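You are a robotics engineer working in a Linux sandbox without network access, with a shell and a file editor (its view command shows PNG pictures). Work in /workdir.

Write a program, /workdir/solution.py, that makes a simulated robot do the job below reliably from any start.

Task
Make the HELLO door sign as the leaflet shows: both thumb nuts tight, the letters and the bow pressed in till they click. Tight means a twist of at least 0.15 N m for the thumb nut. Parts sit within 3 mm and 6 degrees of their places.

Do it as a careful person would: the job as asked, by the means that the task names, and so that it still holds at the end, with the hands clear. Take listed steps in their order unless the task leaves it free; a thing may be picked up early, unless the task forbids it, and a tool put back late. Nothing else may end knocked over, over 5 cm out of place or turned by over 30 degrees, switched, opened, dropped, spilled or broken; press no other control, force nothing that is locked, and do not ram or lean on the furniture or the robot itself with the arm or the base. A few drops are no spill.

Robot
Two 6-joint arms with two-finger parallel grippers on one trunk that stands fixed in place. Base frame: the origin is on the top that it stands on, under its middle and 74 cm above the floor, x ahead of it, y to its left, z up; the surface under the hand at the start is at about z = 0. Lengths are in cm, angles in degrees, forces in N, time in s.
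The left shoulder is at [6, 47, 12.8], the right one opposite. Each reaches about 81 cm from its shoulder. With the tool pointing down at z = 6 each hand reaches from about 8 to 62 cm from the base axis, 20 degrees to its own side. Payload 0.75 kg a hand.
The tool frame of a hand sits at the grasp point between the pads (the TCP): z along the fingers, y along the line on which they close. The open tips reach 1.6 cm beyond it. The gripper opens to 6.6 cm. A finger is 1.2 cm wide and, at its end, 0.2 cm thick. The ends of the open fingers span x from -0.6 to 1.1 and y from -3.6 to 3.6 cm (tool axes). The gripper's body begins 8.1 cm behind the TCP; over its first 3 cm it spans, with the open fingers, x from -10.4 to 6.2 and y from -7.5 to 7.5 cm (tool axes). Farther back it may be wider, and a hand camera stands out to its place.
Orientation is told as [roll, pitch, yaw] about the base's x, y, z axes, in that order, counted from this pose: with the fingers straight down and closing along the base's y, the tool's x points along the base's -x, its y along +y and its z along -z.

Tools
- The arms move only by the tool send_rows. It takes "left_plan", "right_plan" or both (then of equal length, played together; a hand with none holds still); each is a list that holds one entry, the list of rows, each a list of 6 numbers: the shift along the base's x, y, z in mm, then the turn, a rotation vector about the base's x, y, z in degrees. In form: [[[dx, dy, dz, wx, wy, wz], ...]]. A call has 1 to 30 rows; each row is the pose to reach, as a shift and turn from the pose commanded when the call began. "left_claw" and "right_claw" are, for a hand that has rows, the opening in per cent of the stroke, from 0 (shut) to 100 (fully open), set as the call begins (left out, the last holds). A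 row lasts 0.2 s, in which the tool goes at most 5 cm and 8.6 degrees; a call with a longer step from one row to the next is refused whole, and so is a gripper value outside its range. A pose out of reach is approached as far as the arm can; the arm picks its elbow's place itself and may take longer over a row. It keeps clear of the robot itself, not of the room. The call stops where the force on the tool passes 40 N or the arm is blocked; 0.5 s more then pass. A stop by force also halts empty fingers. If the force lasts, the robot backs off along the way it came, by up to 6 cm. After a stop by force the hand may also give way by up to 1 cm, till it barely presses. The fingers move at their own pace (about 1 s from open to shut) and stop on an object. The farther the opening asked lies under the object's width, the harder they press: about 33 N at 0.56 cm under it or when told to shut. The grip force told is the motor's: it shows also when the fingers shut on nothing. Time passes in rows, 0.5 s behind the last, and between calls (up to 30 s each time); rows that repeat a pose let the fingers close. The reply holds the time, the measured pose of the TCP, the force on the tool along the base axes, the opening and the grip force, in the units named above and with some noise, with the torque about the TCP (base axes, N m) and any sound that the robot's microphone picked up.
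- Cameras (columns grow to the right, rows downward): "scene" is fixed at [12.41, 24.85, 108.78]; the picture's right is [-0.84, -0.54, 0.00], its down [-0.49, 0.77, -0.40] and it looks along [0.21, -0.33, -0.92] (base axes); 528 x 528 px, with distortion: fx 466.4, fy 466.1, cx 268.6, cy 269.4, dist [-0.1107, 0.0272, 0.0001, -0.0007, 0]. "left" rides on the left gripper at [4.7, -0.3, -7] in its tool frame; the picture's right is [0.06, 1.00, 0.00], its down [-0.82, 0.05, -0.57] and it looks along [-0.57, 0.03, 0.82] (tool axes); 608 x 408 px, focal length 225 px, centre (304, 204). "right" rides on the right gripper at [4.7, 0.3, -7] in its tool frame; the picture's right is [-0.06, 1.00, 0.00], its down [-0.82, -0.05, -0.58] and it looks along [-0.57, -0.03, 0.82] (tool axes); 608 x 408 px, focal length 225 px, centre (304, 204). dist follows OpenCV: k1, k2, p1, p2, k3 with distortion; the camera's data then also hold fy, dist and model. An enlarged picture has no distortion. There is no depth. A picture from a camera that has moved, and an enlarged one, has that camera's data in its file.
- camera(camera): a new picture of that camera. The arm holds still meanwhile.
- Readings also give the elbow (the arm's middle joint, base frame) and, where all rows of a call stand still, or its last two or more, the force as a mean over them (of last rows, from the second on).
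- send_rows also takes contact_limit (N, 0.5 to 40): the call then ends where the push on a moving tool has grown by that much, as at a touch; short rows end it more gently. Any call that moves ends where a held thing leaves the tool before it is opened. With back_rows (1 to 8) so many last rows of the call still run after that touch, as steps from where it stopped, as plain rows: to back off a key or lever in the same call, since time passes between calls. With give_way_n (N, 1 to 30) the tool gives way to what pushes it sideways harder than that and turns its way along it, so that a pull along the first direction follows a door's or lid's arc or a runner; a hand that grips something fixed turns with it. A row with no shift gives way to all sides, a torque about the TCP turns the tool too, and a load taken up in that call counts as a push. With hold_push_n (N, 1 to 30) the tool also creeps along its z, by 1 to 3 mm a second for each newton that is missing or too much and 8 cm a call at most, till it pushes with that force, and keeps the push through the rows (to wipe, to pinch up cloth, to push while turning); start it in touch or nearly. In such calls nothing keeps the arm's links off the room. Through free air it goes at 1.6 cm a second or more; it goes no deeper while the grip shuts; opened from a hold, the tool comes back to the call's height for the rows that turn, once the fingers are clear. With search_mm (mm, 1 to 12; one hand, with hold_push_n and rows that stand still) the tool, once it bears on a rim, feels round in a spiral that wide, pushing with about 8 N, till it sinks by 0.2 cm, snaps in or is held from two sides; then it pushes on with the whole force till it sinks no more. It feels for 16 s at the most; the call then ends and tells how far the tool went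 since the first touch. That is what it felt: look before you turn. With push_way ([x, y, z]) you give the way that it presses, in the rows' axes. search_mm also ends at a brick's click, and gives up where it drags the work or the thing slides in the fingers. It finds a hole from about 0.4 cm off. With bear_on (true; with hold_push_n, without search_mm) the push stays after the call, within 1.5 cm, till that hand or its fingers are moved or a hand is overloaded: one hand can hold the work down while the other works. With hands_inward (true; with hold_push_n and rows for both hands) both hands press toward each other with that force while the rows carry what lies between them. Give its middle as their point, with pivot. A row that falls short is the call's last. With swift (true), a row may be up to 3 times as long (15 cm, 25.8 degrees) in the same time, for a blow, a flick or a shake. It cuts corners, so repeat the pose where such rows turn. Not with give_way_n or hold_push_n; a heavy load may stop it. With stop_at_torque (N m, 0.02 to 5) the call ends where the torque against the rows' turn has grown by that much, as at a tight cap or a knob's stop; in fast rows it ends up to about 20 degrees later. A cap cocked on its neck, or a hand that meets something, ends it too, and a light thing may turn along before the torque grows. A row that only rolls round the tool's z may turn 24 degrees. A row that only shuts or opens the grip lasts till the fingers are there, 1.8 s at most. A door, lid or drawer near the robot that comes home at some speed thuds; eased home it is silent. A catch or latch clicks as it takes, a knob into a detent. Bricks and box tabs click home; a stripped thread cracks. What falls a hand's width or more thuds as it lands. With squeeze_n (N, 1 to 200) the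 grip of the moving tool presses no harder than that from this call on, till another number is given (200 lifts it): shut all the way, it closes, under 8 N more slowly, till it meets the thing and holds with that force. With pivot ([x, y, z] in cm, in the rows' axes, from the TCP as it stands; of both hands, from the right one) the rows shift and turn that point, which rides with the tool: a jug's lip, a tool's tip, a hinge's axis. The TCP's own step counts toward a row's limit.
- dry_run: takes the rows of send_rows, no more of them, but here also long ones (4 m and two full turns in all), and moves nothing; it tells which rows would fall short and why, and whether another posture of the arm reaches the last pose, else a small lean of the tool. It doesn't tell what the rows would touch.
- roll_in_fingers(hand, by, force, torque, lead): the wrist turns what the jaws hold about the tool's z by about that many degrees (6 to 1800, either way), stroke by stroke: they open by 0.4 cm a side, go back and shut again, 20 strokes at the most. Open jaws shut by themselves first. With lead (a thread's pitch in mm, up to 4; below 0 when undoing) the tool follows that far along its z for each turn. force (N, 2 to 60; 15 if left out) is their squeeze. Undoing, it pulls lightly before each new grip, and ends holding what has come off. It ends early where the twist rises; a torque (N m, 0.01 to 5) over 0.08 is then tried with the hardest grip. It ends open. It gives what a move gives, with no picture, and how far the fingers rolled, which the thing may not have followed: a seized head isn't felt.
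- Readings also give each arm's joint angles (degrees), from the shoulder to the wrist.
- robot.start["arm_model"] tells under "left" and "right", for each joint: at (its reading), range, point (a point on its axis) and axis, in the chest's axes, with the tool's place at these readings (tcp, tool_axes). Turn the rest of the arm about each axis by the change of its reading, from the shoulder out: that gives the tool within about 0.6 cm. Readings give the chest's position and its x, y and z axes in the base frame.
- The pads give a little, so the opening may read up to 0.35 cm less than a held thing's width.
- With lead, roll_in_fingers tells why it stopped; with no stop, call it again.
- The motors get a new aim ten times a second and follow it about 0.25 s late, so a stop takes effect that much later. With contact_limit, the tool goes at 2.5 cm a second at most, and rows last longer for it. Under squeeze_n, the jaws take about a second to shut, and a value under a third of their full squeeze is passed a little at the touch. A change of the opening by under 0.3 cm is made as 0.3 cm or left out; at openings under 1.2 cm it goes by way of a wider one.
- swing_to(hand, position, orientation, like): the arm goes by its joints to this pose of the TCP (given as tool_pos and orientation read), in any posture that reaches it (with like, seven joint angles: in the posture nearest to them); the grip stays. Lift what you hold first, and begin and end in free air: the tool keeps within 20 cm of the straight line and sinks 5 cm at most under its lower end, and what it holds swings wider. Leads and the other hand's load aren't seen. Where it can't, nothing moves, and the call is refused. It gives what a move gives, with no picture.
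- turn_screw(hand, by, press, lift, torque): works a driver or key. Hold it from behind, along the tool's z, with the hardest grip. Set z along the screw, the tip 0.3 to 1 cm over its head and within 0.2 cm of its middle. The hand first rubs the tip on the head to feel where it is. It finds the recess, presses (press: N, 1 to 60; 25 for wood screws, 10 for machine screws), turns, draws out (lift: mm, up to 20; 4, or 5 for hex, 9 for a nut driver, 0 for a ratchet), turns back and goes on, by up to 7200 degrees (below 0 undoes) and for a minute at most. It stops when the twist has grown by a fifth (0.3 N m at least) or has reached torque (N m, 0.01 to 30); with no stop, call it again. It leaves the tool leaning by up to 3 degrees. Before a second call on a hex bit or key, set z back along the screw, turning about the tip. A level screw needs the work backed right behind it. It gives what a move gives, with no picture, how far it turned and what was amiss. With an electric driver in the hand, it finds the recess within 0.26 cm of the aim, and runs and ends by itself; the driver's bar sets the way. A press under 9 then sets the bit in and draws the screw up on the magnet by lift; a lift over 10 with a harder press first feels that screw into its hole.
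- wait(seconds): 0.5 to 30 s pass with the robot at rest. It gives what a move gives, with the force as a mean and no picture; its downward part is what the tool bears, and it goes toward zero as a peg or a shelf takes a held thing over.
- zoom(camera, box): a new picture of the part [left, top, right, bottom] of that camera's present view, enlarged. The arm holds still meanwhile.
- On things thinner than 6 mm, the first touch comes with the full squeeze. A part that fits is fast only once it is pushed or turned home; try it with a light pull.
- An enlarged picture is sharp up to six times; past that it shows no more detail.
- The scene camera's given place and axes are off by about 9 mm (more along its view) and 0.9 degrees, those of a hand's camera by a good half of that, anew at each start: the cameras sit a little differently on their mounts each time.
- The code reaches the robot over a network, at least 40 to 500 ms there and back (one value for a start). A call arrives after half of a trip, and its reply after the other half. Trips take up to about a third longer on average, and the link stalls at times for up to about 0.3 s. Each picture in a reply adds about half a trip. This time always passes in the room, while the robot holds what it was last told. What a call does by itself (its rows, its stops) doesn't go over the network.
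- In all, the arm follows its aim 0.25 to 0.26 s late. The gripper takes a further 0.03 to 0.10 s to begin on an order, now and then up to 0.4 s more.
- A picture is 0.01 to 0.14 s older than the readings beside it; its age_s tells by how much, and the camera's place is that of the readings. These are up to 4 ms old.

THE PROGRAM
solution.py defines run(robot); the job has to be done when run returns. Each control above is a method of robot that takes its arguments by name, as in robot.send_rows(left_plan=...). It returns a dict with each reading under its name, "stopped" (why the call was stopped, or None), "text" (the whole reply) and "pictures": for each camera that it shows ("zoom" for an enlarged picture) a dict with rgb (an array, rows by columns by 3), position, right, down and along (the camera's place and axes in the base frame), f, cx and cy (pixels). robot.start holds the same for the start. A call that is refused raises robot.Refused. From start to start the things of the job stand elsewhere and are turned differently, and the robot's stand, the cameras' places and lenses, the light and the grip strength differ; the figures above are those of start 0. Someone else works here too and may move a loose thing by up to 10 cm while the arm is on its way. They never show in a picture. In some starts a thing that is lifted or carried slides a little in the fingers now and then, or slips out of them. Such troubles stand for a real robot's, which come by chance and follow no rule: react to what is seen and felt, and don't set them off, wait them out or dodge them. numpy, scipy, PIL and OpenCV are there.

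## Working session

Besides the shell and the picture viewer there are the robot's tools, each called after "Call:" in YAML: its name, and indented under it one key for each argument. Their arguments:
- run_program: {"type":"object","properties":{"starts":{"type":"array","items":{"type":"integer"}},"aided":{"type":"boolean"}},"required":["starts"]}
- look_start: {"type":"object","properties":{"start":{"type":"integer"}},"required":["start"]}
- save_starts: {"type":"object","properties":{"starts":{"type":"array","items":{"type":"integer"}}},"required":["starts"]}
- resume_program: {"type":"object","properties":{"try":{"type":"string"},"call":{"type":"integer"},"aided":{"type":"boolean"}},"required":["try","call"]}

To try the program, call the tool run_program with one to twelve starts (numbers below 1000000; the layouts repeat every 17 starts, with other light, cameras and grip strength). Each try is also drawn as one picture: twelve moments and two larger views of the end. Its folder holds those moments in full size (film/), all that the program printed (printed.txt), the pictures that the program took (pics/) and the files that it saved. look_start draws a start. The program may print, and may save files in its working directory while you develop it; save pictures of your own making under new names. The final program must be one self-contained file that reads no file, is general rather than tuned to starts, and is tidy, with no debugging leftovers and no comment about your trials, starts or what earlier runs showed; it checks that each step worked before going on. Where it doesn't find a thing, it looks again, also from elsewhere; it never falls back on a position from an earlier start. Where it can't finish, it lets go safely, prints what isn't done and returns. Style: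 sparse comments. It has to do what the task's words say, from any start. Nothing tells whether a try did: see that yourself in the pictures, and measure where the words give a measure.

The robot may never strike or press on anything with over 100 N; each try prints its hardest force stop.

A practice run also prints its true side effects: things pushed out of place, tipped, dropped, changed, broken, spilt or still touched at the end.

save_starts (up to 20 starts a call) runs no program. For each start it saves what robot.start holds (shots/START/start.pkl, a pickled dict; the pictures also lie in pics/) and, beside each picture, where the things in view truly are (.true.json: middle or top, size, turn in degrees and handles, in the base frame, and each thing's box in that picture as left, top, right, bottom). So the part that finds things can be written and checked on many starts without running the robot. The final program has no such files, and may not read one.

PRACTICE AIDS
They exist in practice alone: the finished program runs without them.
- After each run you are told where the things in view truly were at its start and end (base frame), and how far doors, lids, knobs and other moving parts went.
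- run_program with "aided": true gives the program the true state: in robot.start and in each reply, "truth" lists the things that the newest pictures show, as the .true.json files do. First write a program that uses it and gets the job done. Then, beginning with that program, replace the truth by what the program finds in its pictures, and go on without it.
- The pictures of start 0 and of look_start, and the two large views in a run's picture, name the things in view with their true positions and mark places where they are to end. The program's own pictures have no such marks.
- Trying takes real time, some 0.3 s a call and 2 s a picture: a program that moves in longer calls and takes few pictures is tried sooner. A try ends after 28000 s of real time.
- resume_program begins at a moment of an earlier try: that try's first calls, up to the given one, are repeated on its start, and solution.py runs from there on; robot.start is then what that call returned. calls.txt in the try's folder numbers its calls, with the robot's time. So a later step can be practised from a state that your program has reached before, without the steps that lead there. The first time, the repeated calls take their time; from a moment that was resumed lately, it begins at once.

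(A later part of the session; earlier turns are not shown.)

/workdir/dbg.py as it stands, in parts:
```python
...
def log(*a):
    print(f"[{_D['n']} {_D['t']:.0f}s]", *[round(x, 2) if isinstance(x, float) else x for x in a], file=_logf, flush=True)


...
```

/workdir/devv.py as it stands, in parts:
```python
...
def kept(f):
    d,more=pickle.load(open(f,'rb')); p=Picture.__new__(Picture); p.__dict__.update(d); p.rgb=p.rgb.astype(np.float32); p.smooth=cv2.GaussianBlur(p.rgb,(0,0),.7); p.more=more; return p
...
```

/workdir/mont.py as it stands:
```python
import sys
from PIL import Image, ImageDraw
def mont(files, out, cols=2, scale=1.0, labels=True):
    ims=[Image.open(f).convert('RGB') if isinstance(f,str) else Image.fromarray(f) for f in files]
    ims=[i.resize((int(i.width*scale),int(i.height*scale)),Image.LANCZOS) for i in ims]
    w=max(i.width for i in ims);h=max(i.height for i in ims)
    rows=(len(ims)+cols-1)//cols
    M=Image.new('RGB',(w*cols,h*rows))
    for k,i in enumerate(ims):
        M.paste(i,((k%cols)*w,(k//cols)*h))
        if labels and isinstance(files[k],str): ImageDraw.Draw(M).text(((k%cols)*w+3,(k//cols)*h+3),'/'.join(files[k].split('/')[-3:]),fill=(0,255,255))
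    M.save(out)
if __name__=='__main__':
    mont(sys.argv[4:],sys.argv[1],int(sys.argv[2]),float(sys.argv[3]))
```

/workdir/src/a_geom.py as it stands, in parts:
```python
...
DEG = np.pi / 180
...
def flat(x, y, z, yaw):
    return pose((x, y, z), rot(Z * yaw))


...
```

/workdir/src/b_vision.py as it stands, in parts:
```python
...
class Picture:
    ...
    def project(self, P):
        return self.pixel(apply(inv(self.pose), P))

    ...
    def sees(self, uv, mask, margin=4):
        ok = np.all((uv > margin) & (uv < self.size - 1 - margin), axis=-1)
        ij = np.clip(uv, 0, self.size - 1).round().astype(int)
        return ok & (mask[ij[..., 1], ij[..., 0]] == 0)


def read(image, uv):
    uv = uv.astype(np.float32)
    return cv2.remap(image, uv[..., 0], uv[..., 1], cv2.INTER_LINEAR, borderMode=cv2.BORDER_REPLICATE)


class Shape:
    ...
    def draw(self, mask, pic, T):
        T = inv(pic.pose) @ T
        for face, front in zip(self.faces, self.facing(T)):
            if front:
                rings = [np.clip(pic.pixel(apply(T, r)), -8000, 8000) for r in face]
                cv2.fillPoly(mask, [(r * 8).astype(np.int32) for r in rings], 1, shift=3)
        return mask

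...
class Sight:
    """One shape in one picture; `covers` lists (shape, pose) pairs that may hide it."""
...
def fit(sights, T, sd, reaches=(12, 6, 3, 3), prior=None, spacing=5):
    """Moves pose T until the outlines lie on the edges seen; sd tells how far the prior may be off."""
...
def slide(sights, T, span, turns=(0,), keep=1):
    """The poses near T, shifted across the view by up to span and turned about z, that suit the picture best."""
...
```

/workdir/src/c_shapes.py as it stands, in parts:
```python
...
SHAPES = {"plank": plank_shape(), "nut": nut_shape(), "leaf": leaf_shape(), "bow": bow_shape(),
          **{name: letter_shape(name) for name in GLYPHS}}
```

```bash
cd /workdir && cat src/e_find.py src/f_job.py dbg.py devv.py build.py x1.py
```

```text
# ---------------------------------------------------------------- finding things

RIM = Shape(DISC.faces, WHITE)


def find_round(pic):
    """The round's middle, wherever it lies on the table."""
    fits = []
    for x in (25, 45):
        for y in (-30, -10, 10, 30):
            near = slide([Sight(pic, RIM)], flat(x, y, ROUND_TOP, 0), 16)[0]
            near = pose(pic.on_level(pic.project(near[:3, 3]), ROUND_TOP))
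            fits.append(fit([Sight(pic, RIM)], near, [3, 3, 1.5, 0.015, 0.015, 0.01], (8, 4, 3)))
    return max(fits, key=lambda f: f.share * min(f.count, 50))


def turn_round(pic, T):
    """The round's whole pose, by its grooves, studs and peg."""
    sd = [1, 1, 1.5, 0.01, 0.01, 0.1]
    T = fit([Sight(pic, RIM)], T, sd[:5] + [0.001], (12, 6, 3)).T
    marks = [Sight(pic, PEG), Sight(pic, STUDS)]

    def score(U):
        return sum(s.residuals(U, 4)[1].mean() for s in marks if s.measure(U, 5, 3))

    turns = sorted((T @ turn(Z * a * DEG) for a in range(0, 360, 3)), key=score)[-3:]
    return max((fit(marks + [Sight(pic, DISC)], U, sd, (6, 4, 3)) for U in turns), key=lambda f: f.share)


# ---------------------------------------------------------------- the job

class Trouble(Exception):
    pass


def viewpoint(at, height, yaw):
    """A pose from which the camera has the point in the clear band beyond the fingers."""
    back = 4.7 - (height + 7) * np.tan(12 * DEG)
    return tool_down(np.array([at[0], at[1], at[2] + height]) + rot(Z * yaw) @ X * back, yaw)


class Job:
    def __init__(self, robot):
        self.robot = robot
        self.left, self.right = Arm(robot, "left"), Arm(robot, "right")
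        self.overview = Picture(robot.start["pictures"]["scene"])
        self.scene_fix = np.eye(4)
        self.round = None

    def scene(self, at=None, size=None):
        if at is None:
            pic = Picture(self.robot.camera(camera="scene")["pictures"]["scene"])
        else:
            box_ = self.overview.box_round(level_ring(circle(size, 12) + at[:2], ROUND_TOP))
            pic = Picture(self.robot.zoom(camera="scene", box=box_)["pictures"]["zoom"])
        pic.pose = self.scene_fix @ pic.given
        return pic

    def rest(self, arm):
        side = np.sign(arm.shoulder[1])
        self.travel(arm, tool_down(arm.shoulder * (1, 1, 0) + (28, 4 * side, 22), 0))

    def travel(self, arm, T, opening=None, pace=1.0):
        """Up, across and down."""
        level = 12.0
        if arm.tool[2, 3] < level - 1:
            arm.line(raised(arm.tool, level - arm.tool[2, 3]), pace=pace)
        over = raised(T, max(0, level - T[2, 3]))
        if not arm.swing(over, opening, pace):
            return False
        return over[2, 3] == T[2, 3] or arm.line(T, pace=pace)

    def survey(self):
        if self.left.tool[1, 3] < 30:
            self.rest(self.left)
        found = find_round(self.scene())
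        pic = self.scene(found.T[:3, 3], 19)
        found = turn_round(pic, found.T)
        log("round", round(found.share, 2), found.T[:3, 3], heading(found.T) / DEG)  #dbg
        middle = pic.on_level(pic.project(found.T[:3, 3]), ROUND_TOP)
        self.scene_fix = pose(middle - found.T[:3, 3])
        self.overview.pose = self.scene_fix @ self.overview.given
        self.round = flat(*middle, heading(found.T))

    def calibrate(self, arm):
        """Learns where the camera sits and how the readings err, from pictures of the fingers and the round."""
        inward = unit((self.round[:3, 3] - arm.shoulder) * (1, 1, 0))
        reach = min(norm((self.round[:3, 3] - arm.shoulder)[:2]), 53)
        at = arm.shoulder * (1, 1, 0) + inward * reach + Z * 13
        out = np.arctan2(inward[1], inward[0])
        self.travel(arm, tool_down(at - inward * 4, out), 2.6)
        pics = [arm.picture()]
        arm.grip(STROKE)
        pics.insert(0, arm.picture())
        share = arm.calibrate_mount(pics)
        log(arm.side, "mount", round(share, 2), gap(arm.nominal_mount, arm.mount))  #dbg
        for turned in (0, 70, -70):
            if turned:
                arm.swing(tool_down(at - inward * 2, out + turned * DEG))
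            pic = arm.locate_camera(pics[0]) if not turned else arm.picture()
            sights = [Sight(pic, shape) for shape in (DISC, STUDS, PEG)]
            sd = [2, 2, 1, 0.08, 0.08, 0.08]
            tries = [self.round] + slide(sights[:1], self.round, 4, np.array([-8, -4, 0, 4, 8]) * DEG, 2)
            found = max((fit(sights, fit(sights[:1], T, sd, (30, 20, 12, 6), self.round).T, sd, (6, 3, 3), self.round)
                         for T in tries), key=lambda f: f.share)
            log(arm.side, "round", round(found.share, 2), found.count, gap(self.round, found.T) / ([1] * 3 + [DEG] * 3), found.sd[3:] / DEG)  #dbg
            show(sights, found.T)  #dbg
            if found.share > 0.6:
                arm.calibrate_joints(pic, found.T, self.round)
        log(arm.side, "offsets", arm.offsets / DEG, arm.shift)  #dbg


import pickle as _pickle
np.set_printoptions(precision=2, suppress=True, linewidth=200)
_D = dict(n=0, t=0.0, k=0, truth={})
_logf, _tracef = open("log.txt", "w"), open("trace.pkl", "wb")


def log(*a):
    print(f"[{_D['n']} {_D['t']:.0f}s]", *[round(x, 2) if isinstance(x, float) else x for x in a], file=_logf, flush=True)


def trace(*a):
    _pickle.dump((_D["n"],) + a, _tracef); _tracef.flush()


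def show(sights, T, name=""):
    pic = sights[0].pic
    im = pic.rgb.astype(np.uint8).copy()
    im[sights[0].mask > 0, 2] = 110
    for s in sights:
        if not s.measure(T, 3, 5):
            continue
        miss, w, J = s.residuals(T, 1.2)
        for p, m, ww in zip(pic.project(apply(T, s.P)), miss, w):
            c = (0, 255, 0) if ww > 0 and abs(m) < 1 else (0, 200, 255) if ww > 0 and abs(m) < 2 else (255, 0, 0)
            cv2.circle(im, tuple((p * 8).astype(int)), 8, c, -1, cv2.LINE_AA, 3)
    _D["k"] += 1
    cv2.imwrite(f"o{_D['n']:04d}_{_D['k']:03d}{name}.jpg", im[..., ::-1])


def keep(pic, tag, **more):
    _D["k"] += 1
    d = {k: v for k, v in pic.__dict__.items() if k != "smooth" and not k.startswith("_")}
    d["rgb"] = pic.rgb.astype(np.uint8)
    _pickle.dump((d, more), open(f"k{_D['n']:04d}_{_D['k']:03d}_{tag}.pkl", "wb"))


class Logged:
    def __init__(s, r):
        s._r = r; s.start = r.start; s.Refused = r.Refused
        s._f = open("log.pkl", "wb"); s._put("start", {}, r.start)

    def _put(s, name, kw, r):
        r = dict(r)
        r["pictures"] = {c: {k: v for k, v in p.items() if k != "rgb"} for c, p in r.get("pictures", {}).items()}
        _D["t"] = r.get("time", _D["t"])
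        if "truth" in r:
            _D["truth"] = r["truth"]
        _pickle.dump((name, kw, r), s._f); s._f.flush()

    def __getattr__(s, name):
        def f(**kw):
            _D["n"] += 1
            r = getattr(s._r, name)(**kw); s._put(name, kw, r)
            extra = [l for l in r.get("text", "").split("\n") if l and not l.startswith(("time", "left_", "right_", "chest", "right joints allow", "left joints allow"))]
            if extra and name not in ("camera", "zoom"):
                log("  <" + name + ">", " | ".join(extra)[:300])
            return r
        return f
import sys,os
from dev import *
for _f in sorted(glob.glob('/workdir/src/[a-e]*.py')): exec(compile(open(_f).read(),_f,'exec'))
from scipy.optimize import least_squares
np.set_printoptions(precision=3,suppress=True,linewidth=200)
def P_(f): return Picture(loadpic(f))
def darkmask(pic,th=45):
    m=(pic.smooth.max(2)<th).astype(np.uint8)
    m=cv2.morphologyEx(m,cv2.MORPH_OPEN,np.ones((7,7),np.uint8))
    pic.hidden=cv2.dilate(m,np.ones((13,13),np.uint8)); return pic
def overlay(items,scale=1,img=None):
    pic=items[0][0].pic
    im=cv2.resize(pic.rgb.astype(np.uint8),None,fx=scale,fy=scale,interpolation=cv2.INTER_CUBIC)
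    im[cv2.resize(items[0][0].mask,None,fx=scale,fy=scale,interpolation=cv2.INTER_NEAREST)>0,2]=110
    for s,T in items:
        if not s.measure(T,3,5): continue
        miss,w,J=s.residuals(T,1.2); uv=pic.project(apply(T,s.P))
        for p,m,ww in zip(uv,miss,w):
            c=(0,255,0) if ww>0 and abs(m)<1 else (255,255,0) if ww>0 and abs(m)<2 else (255,0,0)
            cv2.circle(im,tuple((((p+.5)*scale-.5)*8).astype(int)),8,c,-1,cv2.LINE_AA,3)
    return im
def bundle(g,views,rounds=(6,4,3,3),gsd=0.3,verbose=True):
    """views: dict(make=g->[Sight], T, sd?, prior?); joint refinement of geometry g and poses"""
    g=np.array(g,float); g0=g.copy(); gsd=np.ones(len(g))*gsd
    for reach in rounds:
        H=np.diag(1/gsd**2); b=H@(g0-g)
        for v in views:
            S=v['make'](g); pert=[v['make'](g+np.eye(len(g))[k]*1e-3) for k in range(len(g))]
            sd=np.array(v.get('sd',[2,2,2,.3,.3,.3])); prior=v.get('prior',v['T'])
            f=fit(S,v['T'],sd,(reach,reach),prior); v['T']=f.T; v['fit']=f; v['S']=S
            A=np.diag(1/sd**2); B=np.zeros((6,len(g))); C=np.zeros((len(g),len(g))); ra=A@gap(f.T,prior); rc=np.zeros(len(g))
            for si,s in enumerate(S):
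                if not s.measure(f.T,reach,4): continue
                sc=max(1.2,reach*.4); miss,w,J=s.residuals(f.T,sc); w=w*s.shape.weight/sc**2
                def segs(q):
                    sh=q.shape; a,b=(sh.a,sh.b) if sh.lines is None else (np.r_[sh.a,sh.lines[:,0]],np.r_[sh.b,sh.lines[:,1]])
                    return apply(q.offset,a),apply(q.offset,b)
                a,bb=segs(s); d=bb-a
                tt=np.clip(((s.P[:,None]-a)*d).sum(2)/((d*d).sum(1)+1e-12),0,1); e=np.linalg.norm(a+tt[...,None]*d-s.P[:,None],axis=2).argmin(1); tt=tt[np.arange(len(e)),e][:,None]
                G=np.zeros((len(e),len(g)))
                for k in range(len(g)):
                    a2,b2=segs(pert[k][si]); G[:,k]=(((a2-a)[e]*(1-tt)+(b2-bb)[e]*tt)*J[:,:3]).sum(1)/1e-3
                A+=J.T@(J*w[:,None]);B+=J.T@(G*w[:,None]);C+=G.T@(G*w[:,None]);ra+=J.T@(w*miss);rc+=G.T@(w*miss)
            Ai=np.linalg.inv(A); H+=C-B.T@Ai@B; b+=rc-B.T@Ai@ra
        g=g+np.linalg.solve(H,b)
    if verbose: print('g',g,'\nsd',np.sqrt(np.diag(np.linalg.inv(H))),'\nshare',np.array([v['fit'].share for v in views]).round(2))
    return g
R0=np.diag([-1.,1,-1])
def toolof(r,h): return pose(r[h+'_tool_pos'],Rotation.from_euler('xyz',r[h+'_orientation'],degrees=True).as_matrix()@R0)
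def logged_pics(d):
    """[(Picture, camera name, last reading, file)] of a logged run"""
    L=loadlog(d); out=[]; files={}
    for f in glob.glob(d+'/pics/*.json'):
        if 'true' in f: continue
        j=json.load(open(f)); files[(tuple(np.round(j['position'],2)),round(j['f'],1),round(j['cx']),round(j['cy']))]=files.get((tuple(np.round(j['position'],2)),round(j['f'],1),round(j['cx']),round(j['cy'])),[])+[f[:-5]+'.png']
    last=L[0][2]
    for n,kw,r in L:
        if 'right_tool_pos' in r: last=r
        for c,p in r['pictures'].items():
            k=(tuple(np.round(p['position'],2)),round(p['f'],1),round(p['cx']),round(p['cy']))
            if k not in files or not files[k]: continue
            files[k].sort(); f=files[k].pop(0)
            out.append((P_(f),kw.get('camera',c),last,f))
    return out
def grid(p,k=1.3,stepp=50):
    im=cv2.resize(p.rgb.astype(np.uint8),None,fx=k,fy=k,interpolation=cv2.INTER_CUBIC); W,H=p.size
    for x in range(0,W,stepp):
        cv2.putText(im,str(x),(int(x*k),10),0,.35,(255,0,0))
        for y in range(0,H,stepp): cv2.drawMarker(im,(int(x*k),int(y*k)),(0,120,255),cv2.MARKER_CROSS,7)
    for y in range(0,H,stepp): cv2.putText(im,str(y),(0,int(y*k)),0,.35,(255,0,0))
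    return im
def kept(f):
    d,more=pickle.load(open(f,'rb')); p=Picture.__new__(Picture); p.__dict__.update(d); p.rgb=p.rgb.astype(np.float32); p.smooth=cv2.GaussianBlur(p.rgb,(0,0),.7); p.more=more; return p
def traces(d):
    out=[]; f=open(d+'/trace.pkl','rb')
    while True:
        try: out.append(pickle.load(f))
        except EOFError: return out
"""python3 build.py [test file | final]"""
import sys,glob
mode=sys.argv[1] if len(sys.argv)>1 else 'dev'
src=''.join(open(f).read() for f in sorted(glob.glob('/workdir/src/*.py')))
if mode=='final': src=''.join(l for l in src.splitlines(True) if not l.rstrip().endswith('#dbg'))
else:
    src+=open('/workdir/dbg.py').read()
    if mode!='dev': src+='\n\n'+open(mode).read()
    src+='\n\n_run = run\n\n\ndef run(robot):\n    _run(Logged(robot))\n'
compile(src,'solution.py','exec'); open('/workdir/solution.py','w').write(src)
def run(robot):
    j=Job(robot); j.survey()
    keep(j.scene(np.array([38,20,0]),24),'sceneL'); keep(j.scene(np.array([38,-42,0]),24),'sceneR')
    j.calibrate(j.right)
    rng=np.random.default_rng(0); a=j.right
    for k in range(3):
        T=tool_down((rng.uniform(33,44),rng.uniform(-20,0),7),rng.choice([-1,1])*np.pi/2); a.swing(T)
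        for i in range(3): a.line(T)
        a.line(raised(T,-1.5))
        for i in range(2): a.line(raised(T,-1.5))
    for y in (-36,-50):
        j.travel(j.right,viewpoint((38,y,1),27,np.pi/2)); keep(j.right.picture(),'handR')
    j.rest(j.right)
    j.calibrate(j.left)
    for y in (24,):
        j.travel(j.left,viewpoint((38,y,1),27,-np.pi/2)); keep(j.left.picture(),'handL')
```

```bash
cd /workdir && cat dev.py && ls runs runs/008_start2 && python3 - <<'E'
from devv import *
ims=[]
for f in sorted(glob.glob('runs/008_start2/k*.pkl')):
    p=kept(f); print(f,p.size,round(p.f)); ims.append(p.rgb.astype(np.uint8))
mont(ims,'v/a.png',3,0.8)
E
```

```text
import json, glob, pickle, numpy as np, cv2
from PIL import Image
from mont import mont
def loadpic(f):
    j=json.load(open(f[:-4]+'.json')); j['rgb']=np.array(Image.open(f).convert('RGB')); return j
def Rc(p): return np.array([p['right'],p['down'],p['along']]).T
def proj(p,P):
    q=(np.asarray(P,float)-p['position'])@Rc(p); return np.stack([p['f']*q[...,0]/q[...,2]+p['cx'],p['f']*q[...,1]/q[...,2]+p['cy']],-1)
def loadlog(d):
    out=[]; f=open(d+'/log.pkl','rb')
    while True:
        try: out.append(pickle.load(f))
        except EOFError: return out
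def lastrun(k=1): return sorted(glob.glob('/workdir/runs/*'),key=lambda s:int(s.split('/')[-1].split('_')[0]))[-k]
runs:
002_start0
003_start0
004_start0
005_start0
005_start1
005_start2
006_start0
007_start0
007_start1
008_start10
008_start12
008_start15
008_start2
008_start4
008_start6
008_start7

runs/008_start2:
calls.txt
film
film.png
k0003_001_sceneL.pkl
k0004_002_sceneR.pkl
k0037_006_handR.pkl
k0039_007_handR.pkl
k0050_011_handL.pkl
log.pkl
log.txt
o0008_003.jpg
o0010_004.jpg
o0012_005.jpg
o0044_008.jpg
o0046_009.jpg
o0048_010.jpg
pics
printed.txt
solution.py
trace.pkl
runs/008_start2/k0003_001_sceneL.pkl [528 528] 1338
runs/008_start2/k0004_002_sceneR.pkl [528 528] 1304
runs/008_start2/k0037_006_handR.pkl [608 408] 225
runs/008_start2/k0039_007_handR.pkl [608 408] 225
runs/008_start2/k0050_011_handL.pkl [608 408] 225
```

View /workdir/start0/pics/000_scene.png

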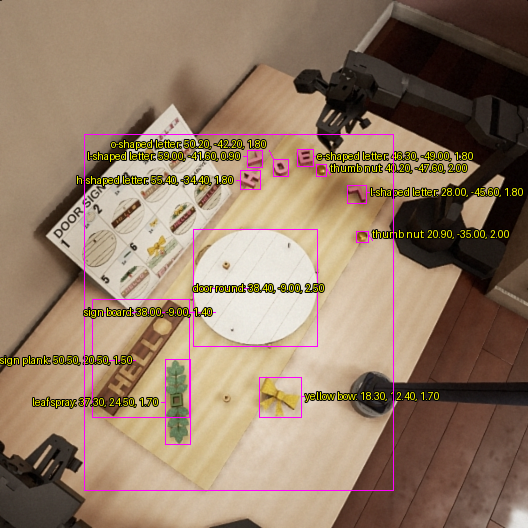

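View /workdir/v/a.png

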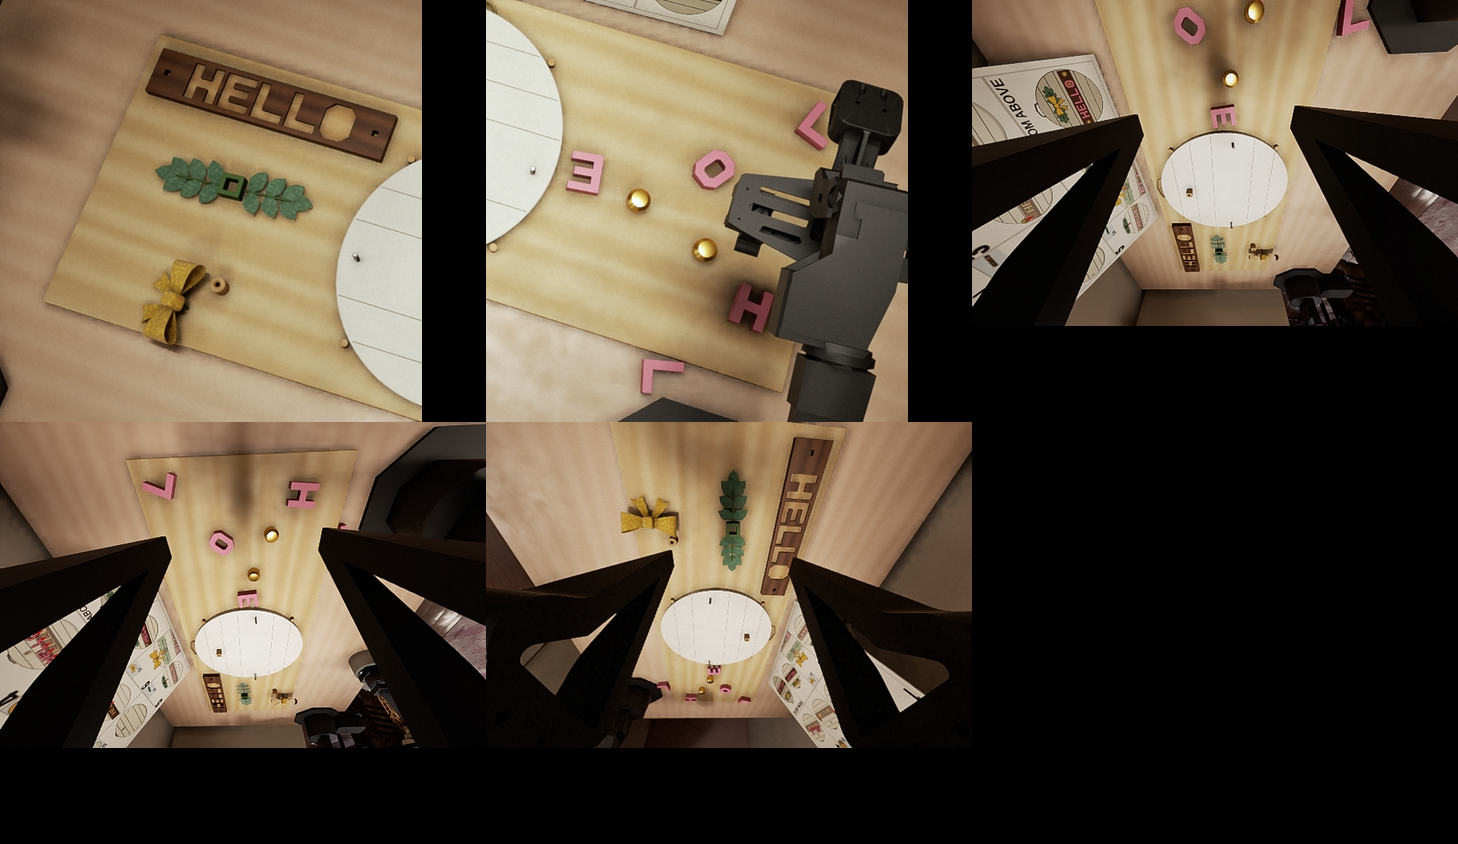

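```bash
cd /workdir && ls shots/3 shots/3/pics; python3 -c "
import json
t=json.load(open([f for f in __import__('glob').glob('shots/3/pics/*scene*.true.json')][0]))
print(json.dumps(t)[:1800])"
```

```text
shots/3:
pics
start.pkl

shots/3/pics:
000_left.json
000_left.png
000_left.true.json
000_right.json
000_right.png
000_right.true.json
000_scene.json
000_scene.png
000_scene.true.json
{"time_s": 0.0, "things": [{"name": "sign plank", "centre": [50.5, 20.5, 1.5], "size": [29.6, 5.8, 1.2], "yaw": -90.0, "tilt": 0, "foot_top_z": [0.9, 2.1], "box": [90, 208, 198, 239]}, {"name": "leaf spray", "centre": [37.9, 25.5, 1.7], "size": [18.8, 5.4, 1.6], "yaw": 80.0, "tilt": 0, "foot_top_z": [0.9, 2.5], "box": [92, 259, 161, 281]}, {"name": "thumb nut", "centre": [26.0, -44.8, 2.0], "size": [2.6, 2.6, 2.2], "yaw": -132.0, "tilt": 0, "foot_top_z": [0.9, 3.1], "box": [389, 288, 400, 299]}, {"name": "thumb nut", "centre": [46.6, -54.3, 2.0], "size": [2.6, 2.6, 2.2], "yaw": -168.0, "tilt": 0, "foot_top_z": [0.9, 3.1], "box": [413, 211, 424, 221]}, {"name": "h-shaped letter", "centre": [56.2, -35.4, 1.6], "size": [3.6, 4.4, 1.7], "yaw": -76.0, "tilt": 18, "foot_top_z": [0.0, 3.2], "box": [336, 178, 355, 197]}, {"name": "e-shaped letter", "centre": [34.6, -34.1, 1.8], "size": [3.6, 4.4, 1.7], "yaw": -116.0, "tilt": 0, "foot_top_z": [0.9, 2.6], "box": [340, 258, 355, 275]}, {"name": "l-shaped letter", "centre": [36.2, -54.0, 1.8], "size": [3.6, 4.4, 1.7], "yaw": -28.0, "tilt": 0, "foot_top_z": [0.9, 2.6]}, {"name": "l-shaped letter", "centre": [45.4, -44.1, 1.8], "size": [3.6, 4.4, 1.7], "yaw": 90.0, "tilt": 0, "foot_top_z": [0.9, 2.6]}, {"name": "o-shaped letter", "centre": [25.8, -28.8, 1.8], "size": [3.6, 4.4, 1.7], "yaw": 104.0, "tilt": 0, "foot_top_z": [0.9, 2.6], "box": [325, 290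, 342, 308]}, {"name": "yellow bow", "centre": [23.1, 13.0, 2.2], "size": [9.2, 6.8, 3.7], "yaw": -28.0, "tilt": 23, "foot_top_z": [-0.9, 5.3], "box": [154, 299, 188, 338]}, {"name": "door round", "centre": [38.4, -9.0, 2.5], "size": [31.0, 32.8, 3.4], "yaw": -90.0, "tilt": 0, "foot_top_z": [0.8, 4.2], "box": [196, 201, 313, 320]}, {"name": "sign board", "centre": [38.0, -9.0, 1.4], "size
```

```bash
cd /workdir && cat > g_col.py <<'E'
from devv import *
NAMES={'sign plank':'plank','leaf spray':'leaf','thumb nut':'nut','yellow bow':'bow','h-shaped letter':'H','e-shaped letter':'E','l-shaped letter':'L','o-shaped letter':'O'}
def truth(n):
    t=json.load(open(f'/workdir/shots/{n}/pics/000_scene.true.json'))['things']
    return [(NAMES[x['name']],np.array(x['centre']),x['yaw']*DEG,x['tilt']) for x in t if x['name'] in NAMES], [x for x in t if x['name']=='door round'][0]
def allpics():
    for f in sorted(glob.glob('/workdir/runs/00[78]_*/k*.pkl')):
        yield int(f.split('start')[1].split('/')[0]),f.split('_')[-1][:-4],f
if __name__=='__main__':
    rows={}
    for n,tag,f in allpics():
        p=kept(f); things,rd=truth(n)
        line=[l for l in open(os.path.dirname(f)+'/log.txt') if ' round ' in l][0]
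        c=np.array(line.split('[')[2].split(']')[0].split(),float)
        L=np.log(p.smooth+10)
        for name,cen,yaw,tilt in things:
            if tilt>3: continue
            T=flat(cen[0],cen[1],0.9 if cen[2]>1.2 else 0,yaw)
            uv=p.project(T[:3,3])
            if not p.sees(uv,p.hidden,30) or ('L' in tag)!=(cen[1]>0): continue
            s=[Sight(p,SHAPES[name])]
            F=fit(s,slide(s,T,3)[0],[1,1,.3,.02,.02,.2],(6,3,3))
            if F.share<.6: continue
            m=SHAPES[name].draw(np.zeros_like(p.hidden),p,F.T)
            inner=cv2.erode(m,np.ones((3,3),np.uint8))&(1-p.hidden); ring=(cv2.dilate(m,np.ones((21,21),np.uint8))-cv2.dilate(m,np.ones((9,9),np.uint8)))&(1-p.hidden)
            if inner.sum()<20: continue
            bg=np.median(L[ring>0],0); d=L[inner>0]-bg
            k=name if len(name)>1 else 'letter'
            lv=d@SHAPES[name].tint
            rows.setdefault((k,tag[:4]),[]).append(np.r_[np.median(d,0),np.percentile(lv,[20,50]),np.percentile((L[ring>0]-bg)@SHAPES[name].tint,[90]),F.share])
    for k,v in sorted(rows.items()):
        v=np.array(v); print(k,len(v),'\n  med',np.median(v,0).round(2),'\n  min',v.min(0).round(2),'\n  max',v.max(0).round(2))
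E
python3 g_col.py
```

```text
Traceback (most recent call last):
  File "/workdir/g_col.py", line 12, in <module>
    p=kept(f); things,rd=truth(n)
                         ~~~~~^^^
  File "/workdir/g_col.py", line 5, in truth
    return [(NAMES[x['name']],np.array(x['centre']),x['yaw']*DEG,x['tilt']) for x in t if x['name'] in NAMES], [x for x in t if x['name']=='door round'][0]
                                                                                                               ~~~~~~~~~~~~~~~~~~~~~~~~~~~~~~~~~~~~~~~~~^^^
IndexError: list index out of range
```

```bash
cd /workdir && sed -i "s/, \[x for x in t if x\['name'\]=='door round'\]\[0\]/, None/" g_col.py && python3 g_col.py; python3 - <<'E'
import sys; sys.path.insert(0,'/workdir')
from g_col import *
for n in range(17):
    print(n,len(truth(n)[0]),sorted(t[0] for t in truth(n)[0]) if len(truth(n)[0])!=10 else '')
E
```

```text
('leaf', 'hand') 10 
  med [-1.03 -0.7  -0.73  0.41  0.49  0.02  0.82] 
  min [-1.27 -1.02 -1.19  0.3   0.42  0.01  0.67] 
  max [-0.74 -0.39 -0.39  0.54  0.6   0.04  0.87]
('leaf', 'scen') 9 
  med [-0.82 -0.43 -0.41  0.46  0.49  0.02  0.83] 
  min [-0.86 -0.48 -0.45  0.35  0.38  0.01  0.73] 
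  max [-0.64 -0.36 -0.35  0.54  0.56  0.03  0.88]
('letter', 'hand') 56 
  med [ 0.05 -0.2   0.16  0.34  0.38  0.02  0.96] 
  min [-0.31 -0.81 -0.46  0.16  0.18  0.01  0.8 ] 
  max [ 0.26 -0.07  0.35  0.45  0.48  0.08  1.  ]
('letter', 'scen') 36 
  med [ 0.1  -0.18  0.22  0.4   0.43  0.03  0.99] 
  min [-0.18 -0.62 -0.22  0.26  0.27  0.01  0.76] 
  max [0.21 0.01 0.31 0.49 0.53 0.1  1.  ]
('nut', 'hand') 22 
  med [-0.15 -0.27 -0.76  0.16  0.42  0.06  0.99] 
  min [-0.42 -0.71 -1.49 -0.26  0.02  0.02  0.78] 
  max [0.31 0.38 0.28 0.52 0.7  0.14 1.  ]
('nut', 'scen') 16 
  med [-0.24 -0.46 -1.11  0.46  0.59  0.05  0.97] 
  min [-0.44 -0.7  -1.37 -0.2   0.27  0.02  0.88] 
  max [ 0.05  0.04 -0.32  0.6   0.72  0.12  1.  ]
('plank', 'hand') 9 
  med [-0.54 -0.73 -0.71  0.26  0.3   0.06  1.  ] 
  min [-0.72 -0.9  -1.02  0.24  0.28  0.03  0.97] 
  max [-0.37 -0.58 -0.6   0.32  0.35  0.15  1.  ]
('plank', 'scen') 8 
  med [-0.69 -0.87 -0.84  0.31  0.35  0.07  0.99] 
  min [-0.76 -0.98 -1.07  0.21  0.32  0.05  0.78] 
  max [-0.58 -0.79 -0.71  0.34  0.4   0.15  1.  ]
0 10 
1 10 
2 10 
3 10 
4 10 
5 10 
6 10 
7 10 
8 10 
9 10 
10 10 
11 10 
12 10 
13 10 
14 10 
15 10 
16 10 
```

```bash
cd /workdir && python3 - <<'E'
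from g_col import *
for n in range(17):
    t=[]
    for c in ('scene','left','right'):
        t+=json.load(open(f'shots/{n}/pics/000_{c}.true.json'))['things']
    other={x['name']:x for x in t if x['name'] not in NAMES and x['name']!='door round'}
    bow=[x for x in t if x['name']=='yellow bow'][0]
    print(n,[(k[:8],v['centre'],v['size'] if k!='sign board' else '',v['yaw']) for k,v in other.items()],'bow',bow['centre'],bow['tilt'])
E
```

```text
0 [('sign boa', [38.0, -9.0, 1.4], '', -90.0)] bow [18.3, 12.4, 1.7] 24
1 [] bow [31.8, 16.2, 2.2] 23
2 [] bow [24.7, 22.6, 2.2] 23
3 [('sign boa', [38.0, -9.0, 1.4], '', -90.0)] bow [23.1, 13.0, 2.2] 23
4 [('sign boa', [38.0, -14.0, 1.4], '', -90.0)] bow [19.8, 11.9, 2.5] 36
5 [] bow [24.7, 14.9, 2.6] 24
6 [('sign boa', [38.0, -9.0, 1.4], '', -90.0)] bow [20.5, 13.6, 1.6] 12
7 [('sign boa', [38.0, -9.0, 1.4], '', -90.0)] bow [19.9, 17.0, 1.6] 12
8 [('sign boa', [38.0, -9.0, 1.4], '', -90.0)] bow [19.4, 17.3, 2.5] 36
9 [('sign boa', [38.0, -9.0, 1.4], '', -90.0)] bow [23.2, 21.8, 2.2] 23
10 [('sign boa', [38.0, -9.0, 1.4], '', -90.0)] bow [26.0, 13.4, 2.6] 24
11 [('sign boa', [38.0, -9.0, 1.4], '', -90.0)] bow [18.0, 17.7, 1.7] 24
12 [('sign boa', [38.0, -9.0, 1.4], '', -90.0), ('door sig', [69.3, -11.4, 13.3], [42.0, 19.3, 26.5], -90.0)] bow [23.1, 19.1, 3.1] 55
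13 [('sign boa', [38.0, -9.0, 1.4], '', -90.0)] bow [20.9, 19.6, 1.6] 12
14 [('sign boa', [38.0, -9.0, 1.4], '', -90.0)] bow [19.8, 21.9, 1.8] 34
15 [('sign boa', [38.0, -9.0, 1.4], '', -90.0)] bow [20.8, 12.2, 2.5] 36
16 [('sign boa', [38.0, -9.0, 1.4], '', -90.0)] bow [23.0, 17.3, 2.7] 34
```

```bash
cd /workdir && python3 - <<'E'
from g_col import *
ims=[]
for n in range(17):
    p=P_(f'shots/{n}/pics/000_scene.png')
    xs,ys=np.meshgrid(np.arange(-70,60,.4)[::-1],np.arange(0,95,.4)[::-1])
    uv=p.project(np.dstack([ys,xs,np.ones_like(xs)]))
    im=read(p.rgb,uv).astype(np.uint8); cv2.putText(im,str(n),(3,15),0,.5,(255,0,0))
    ims.append(im)
mont(ims,'v/a.png',5,1)
E
```

```text
(no output)
```

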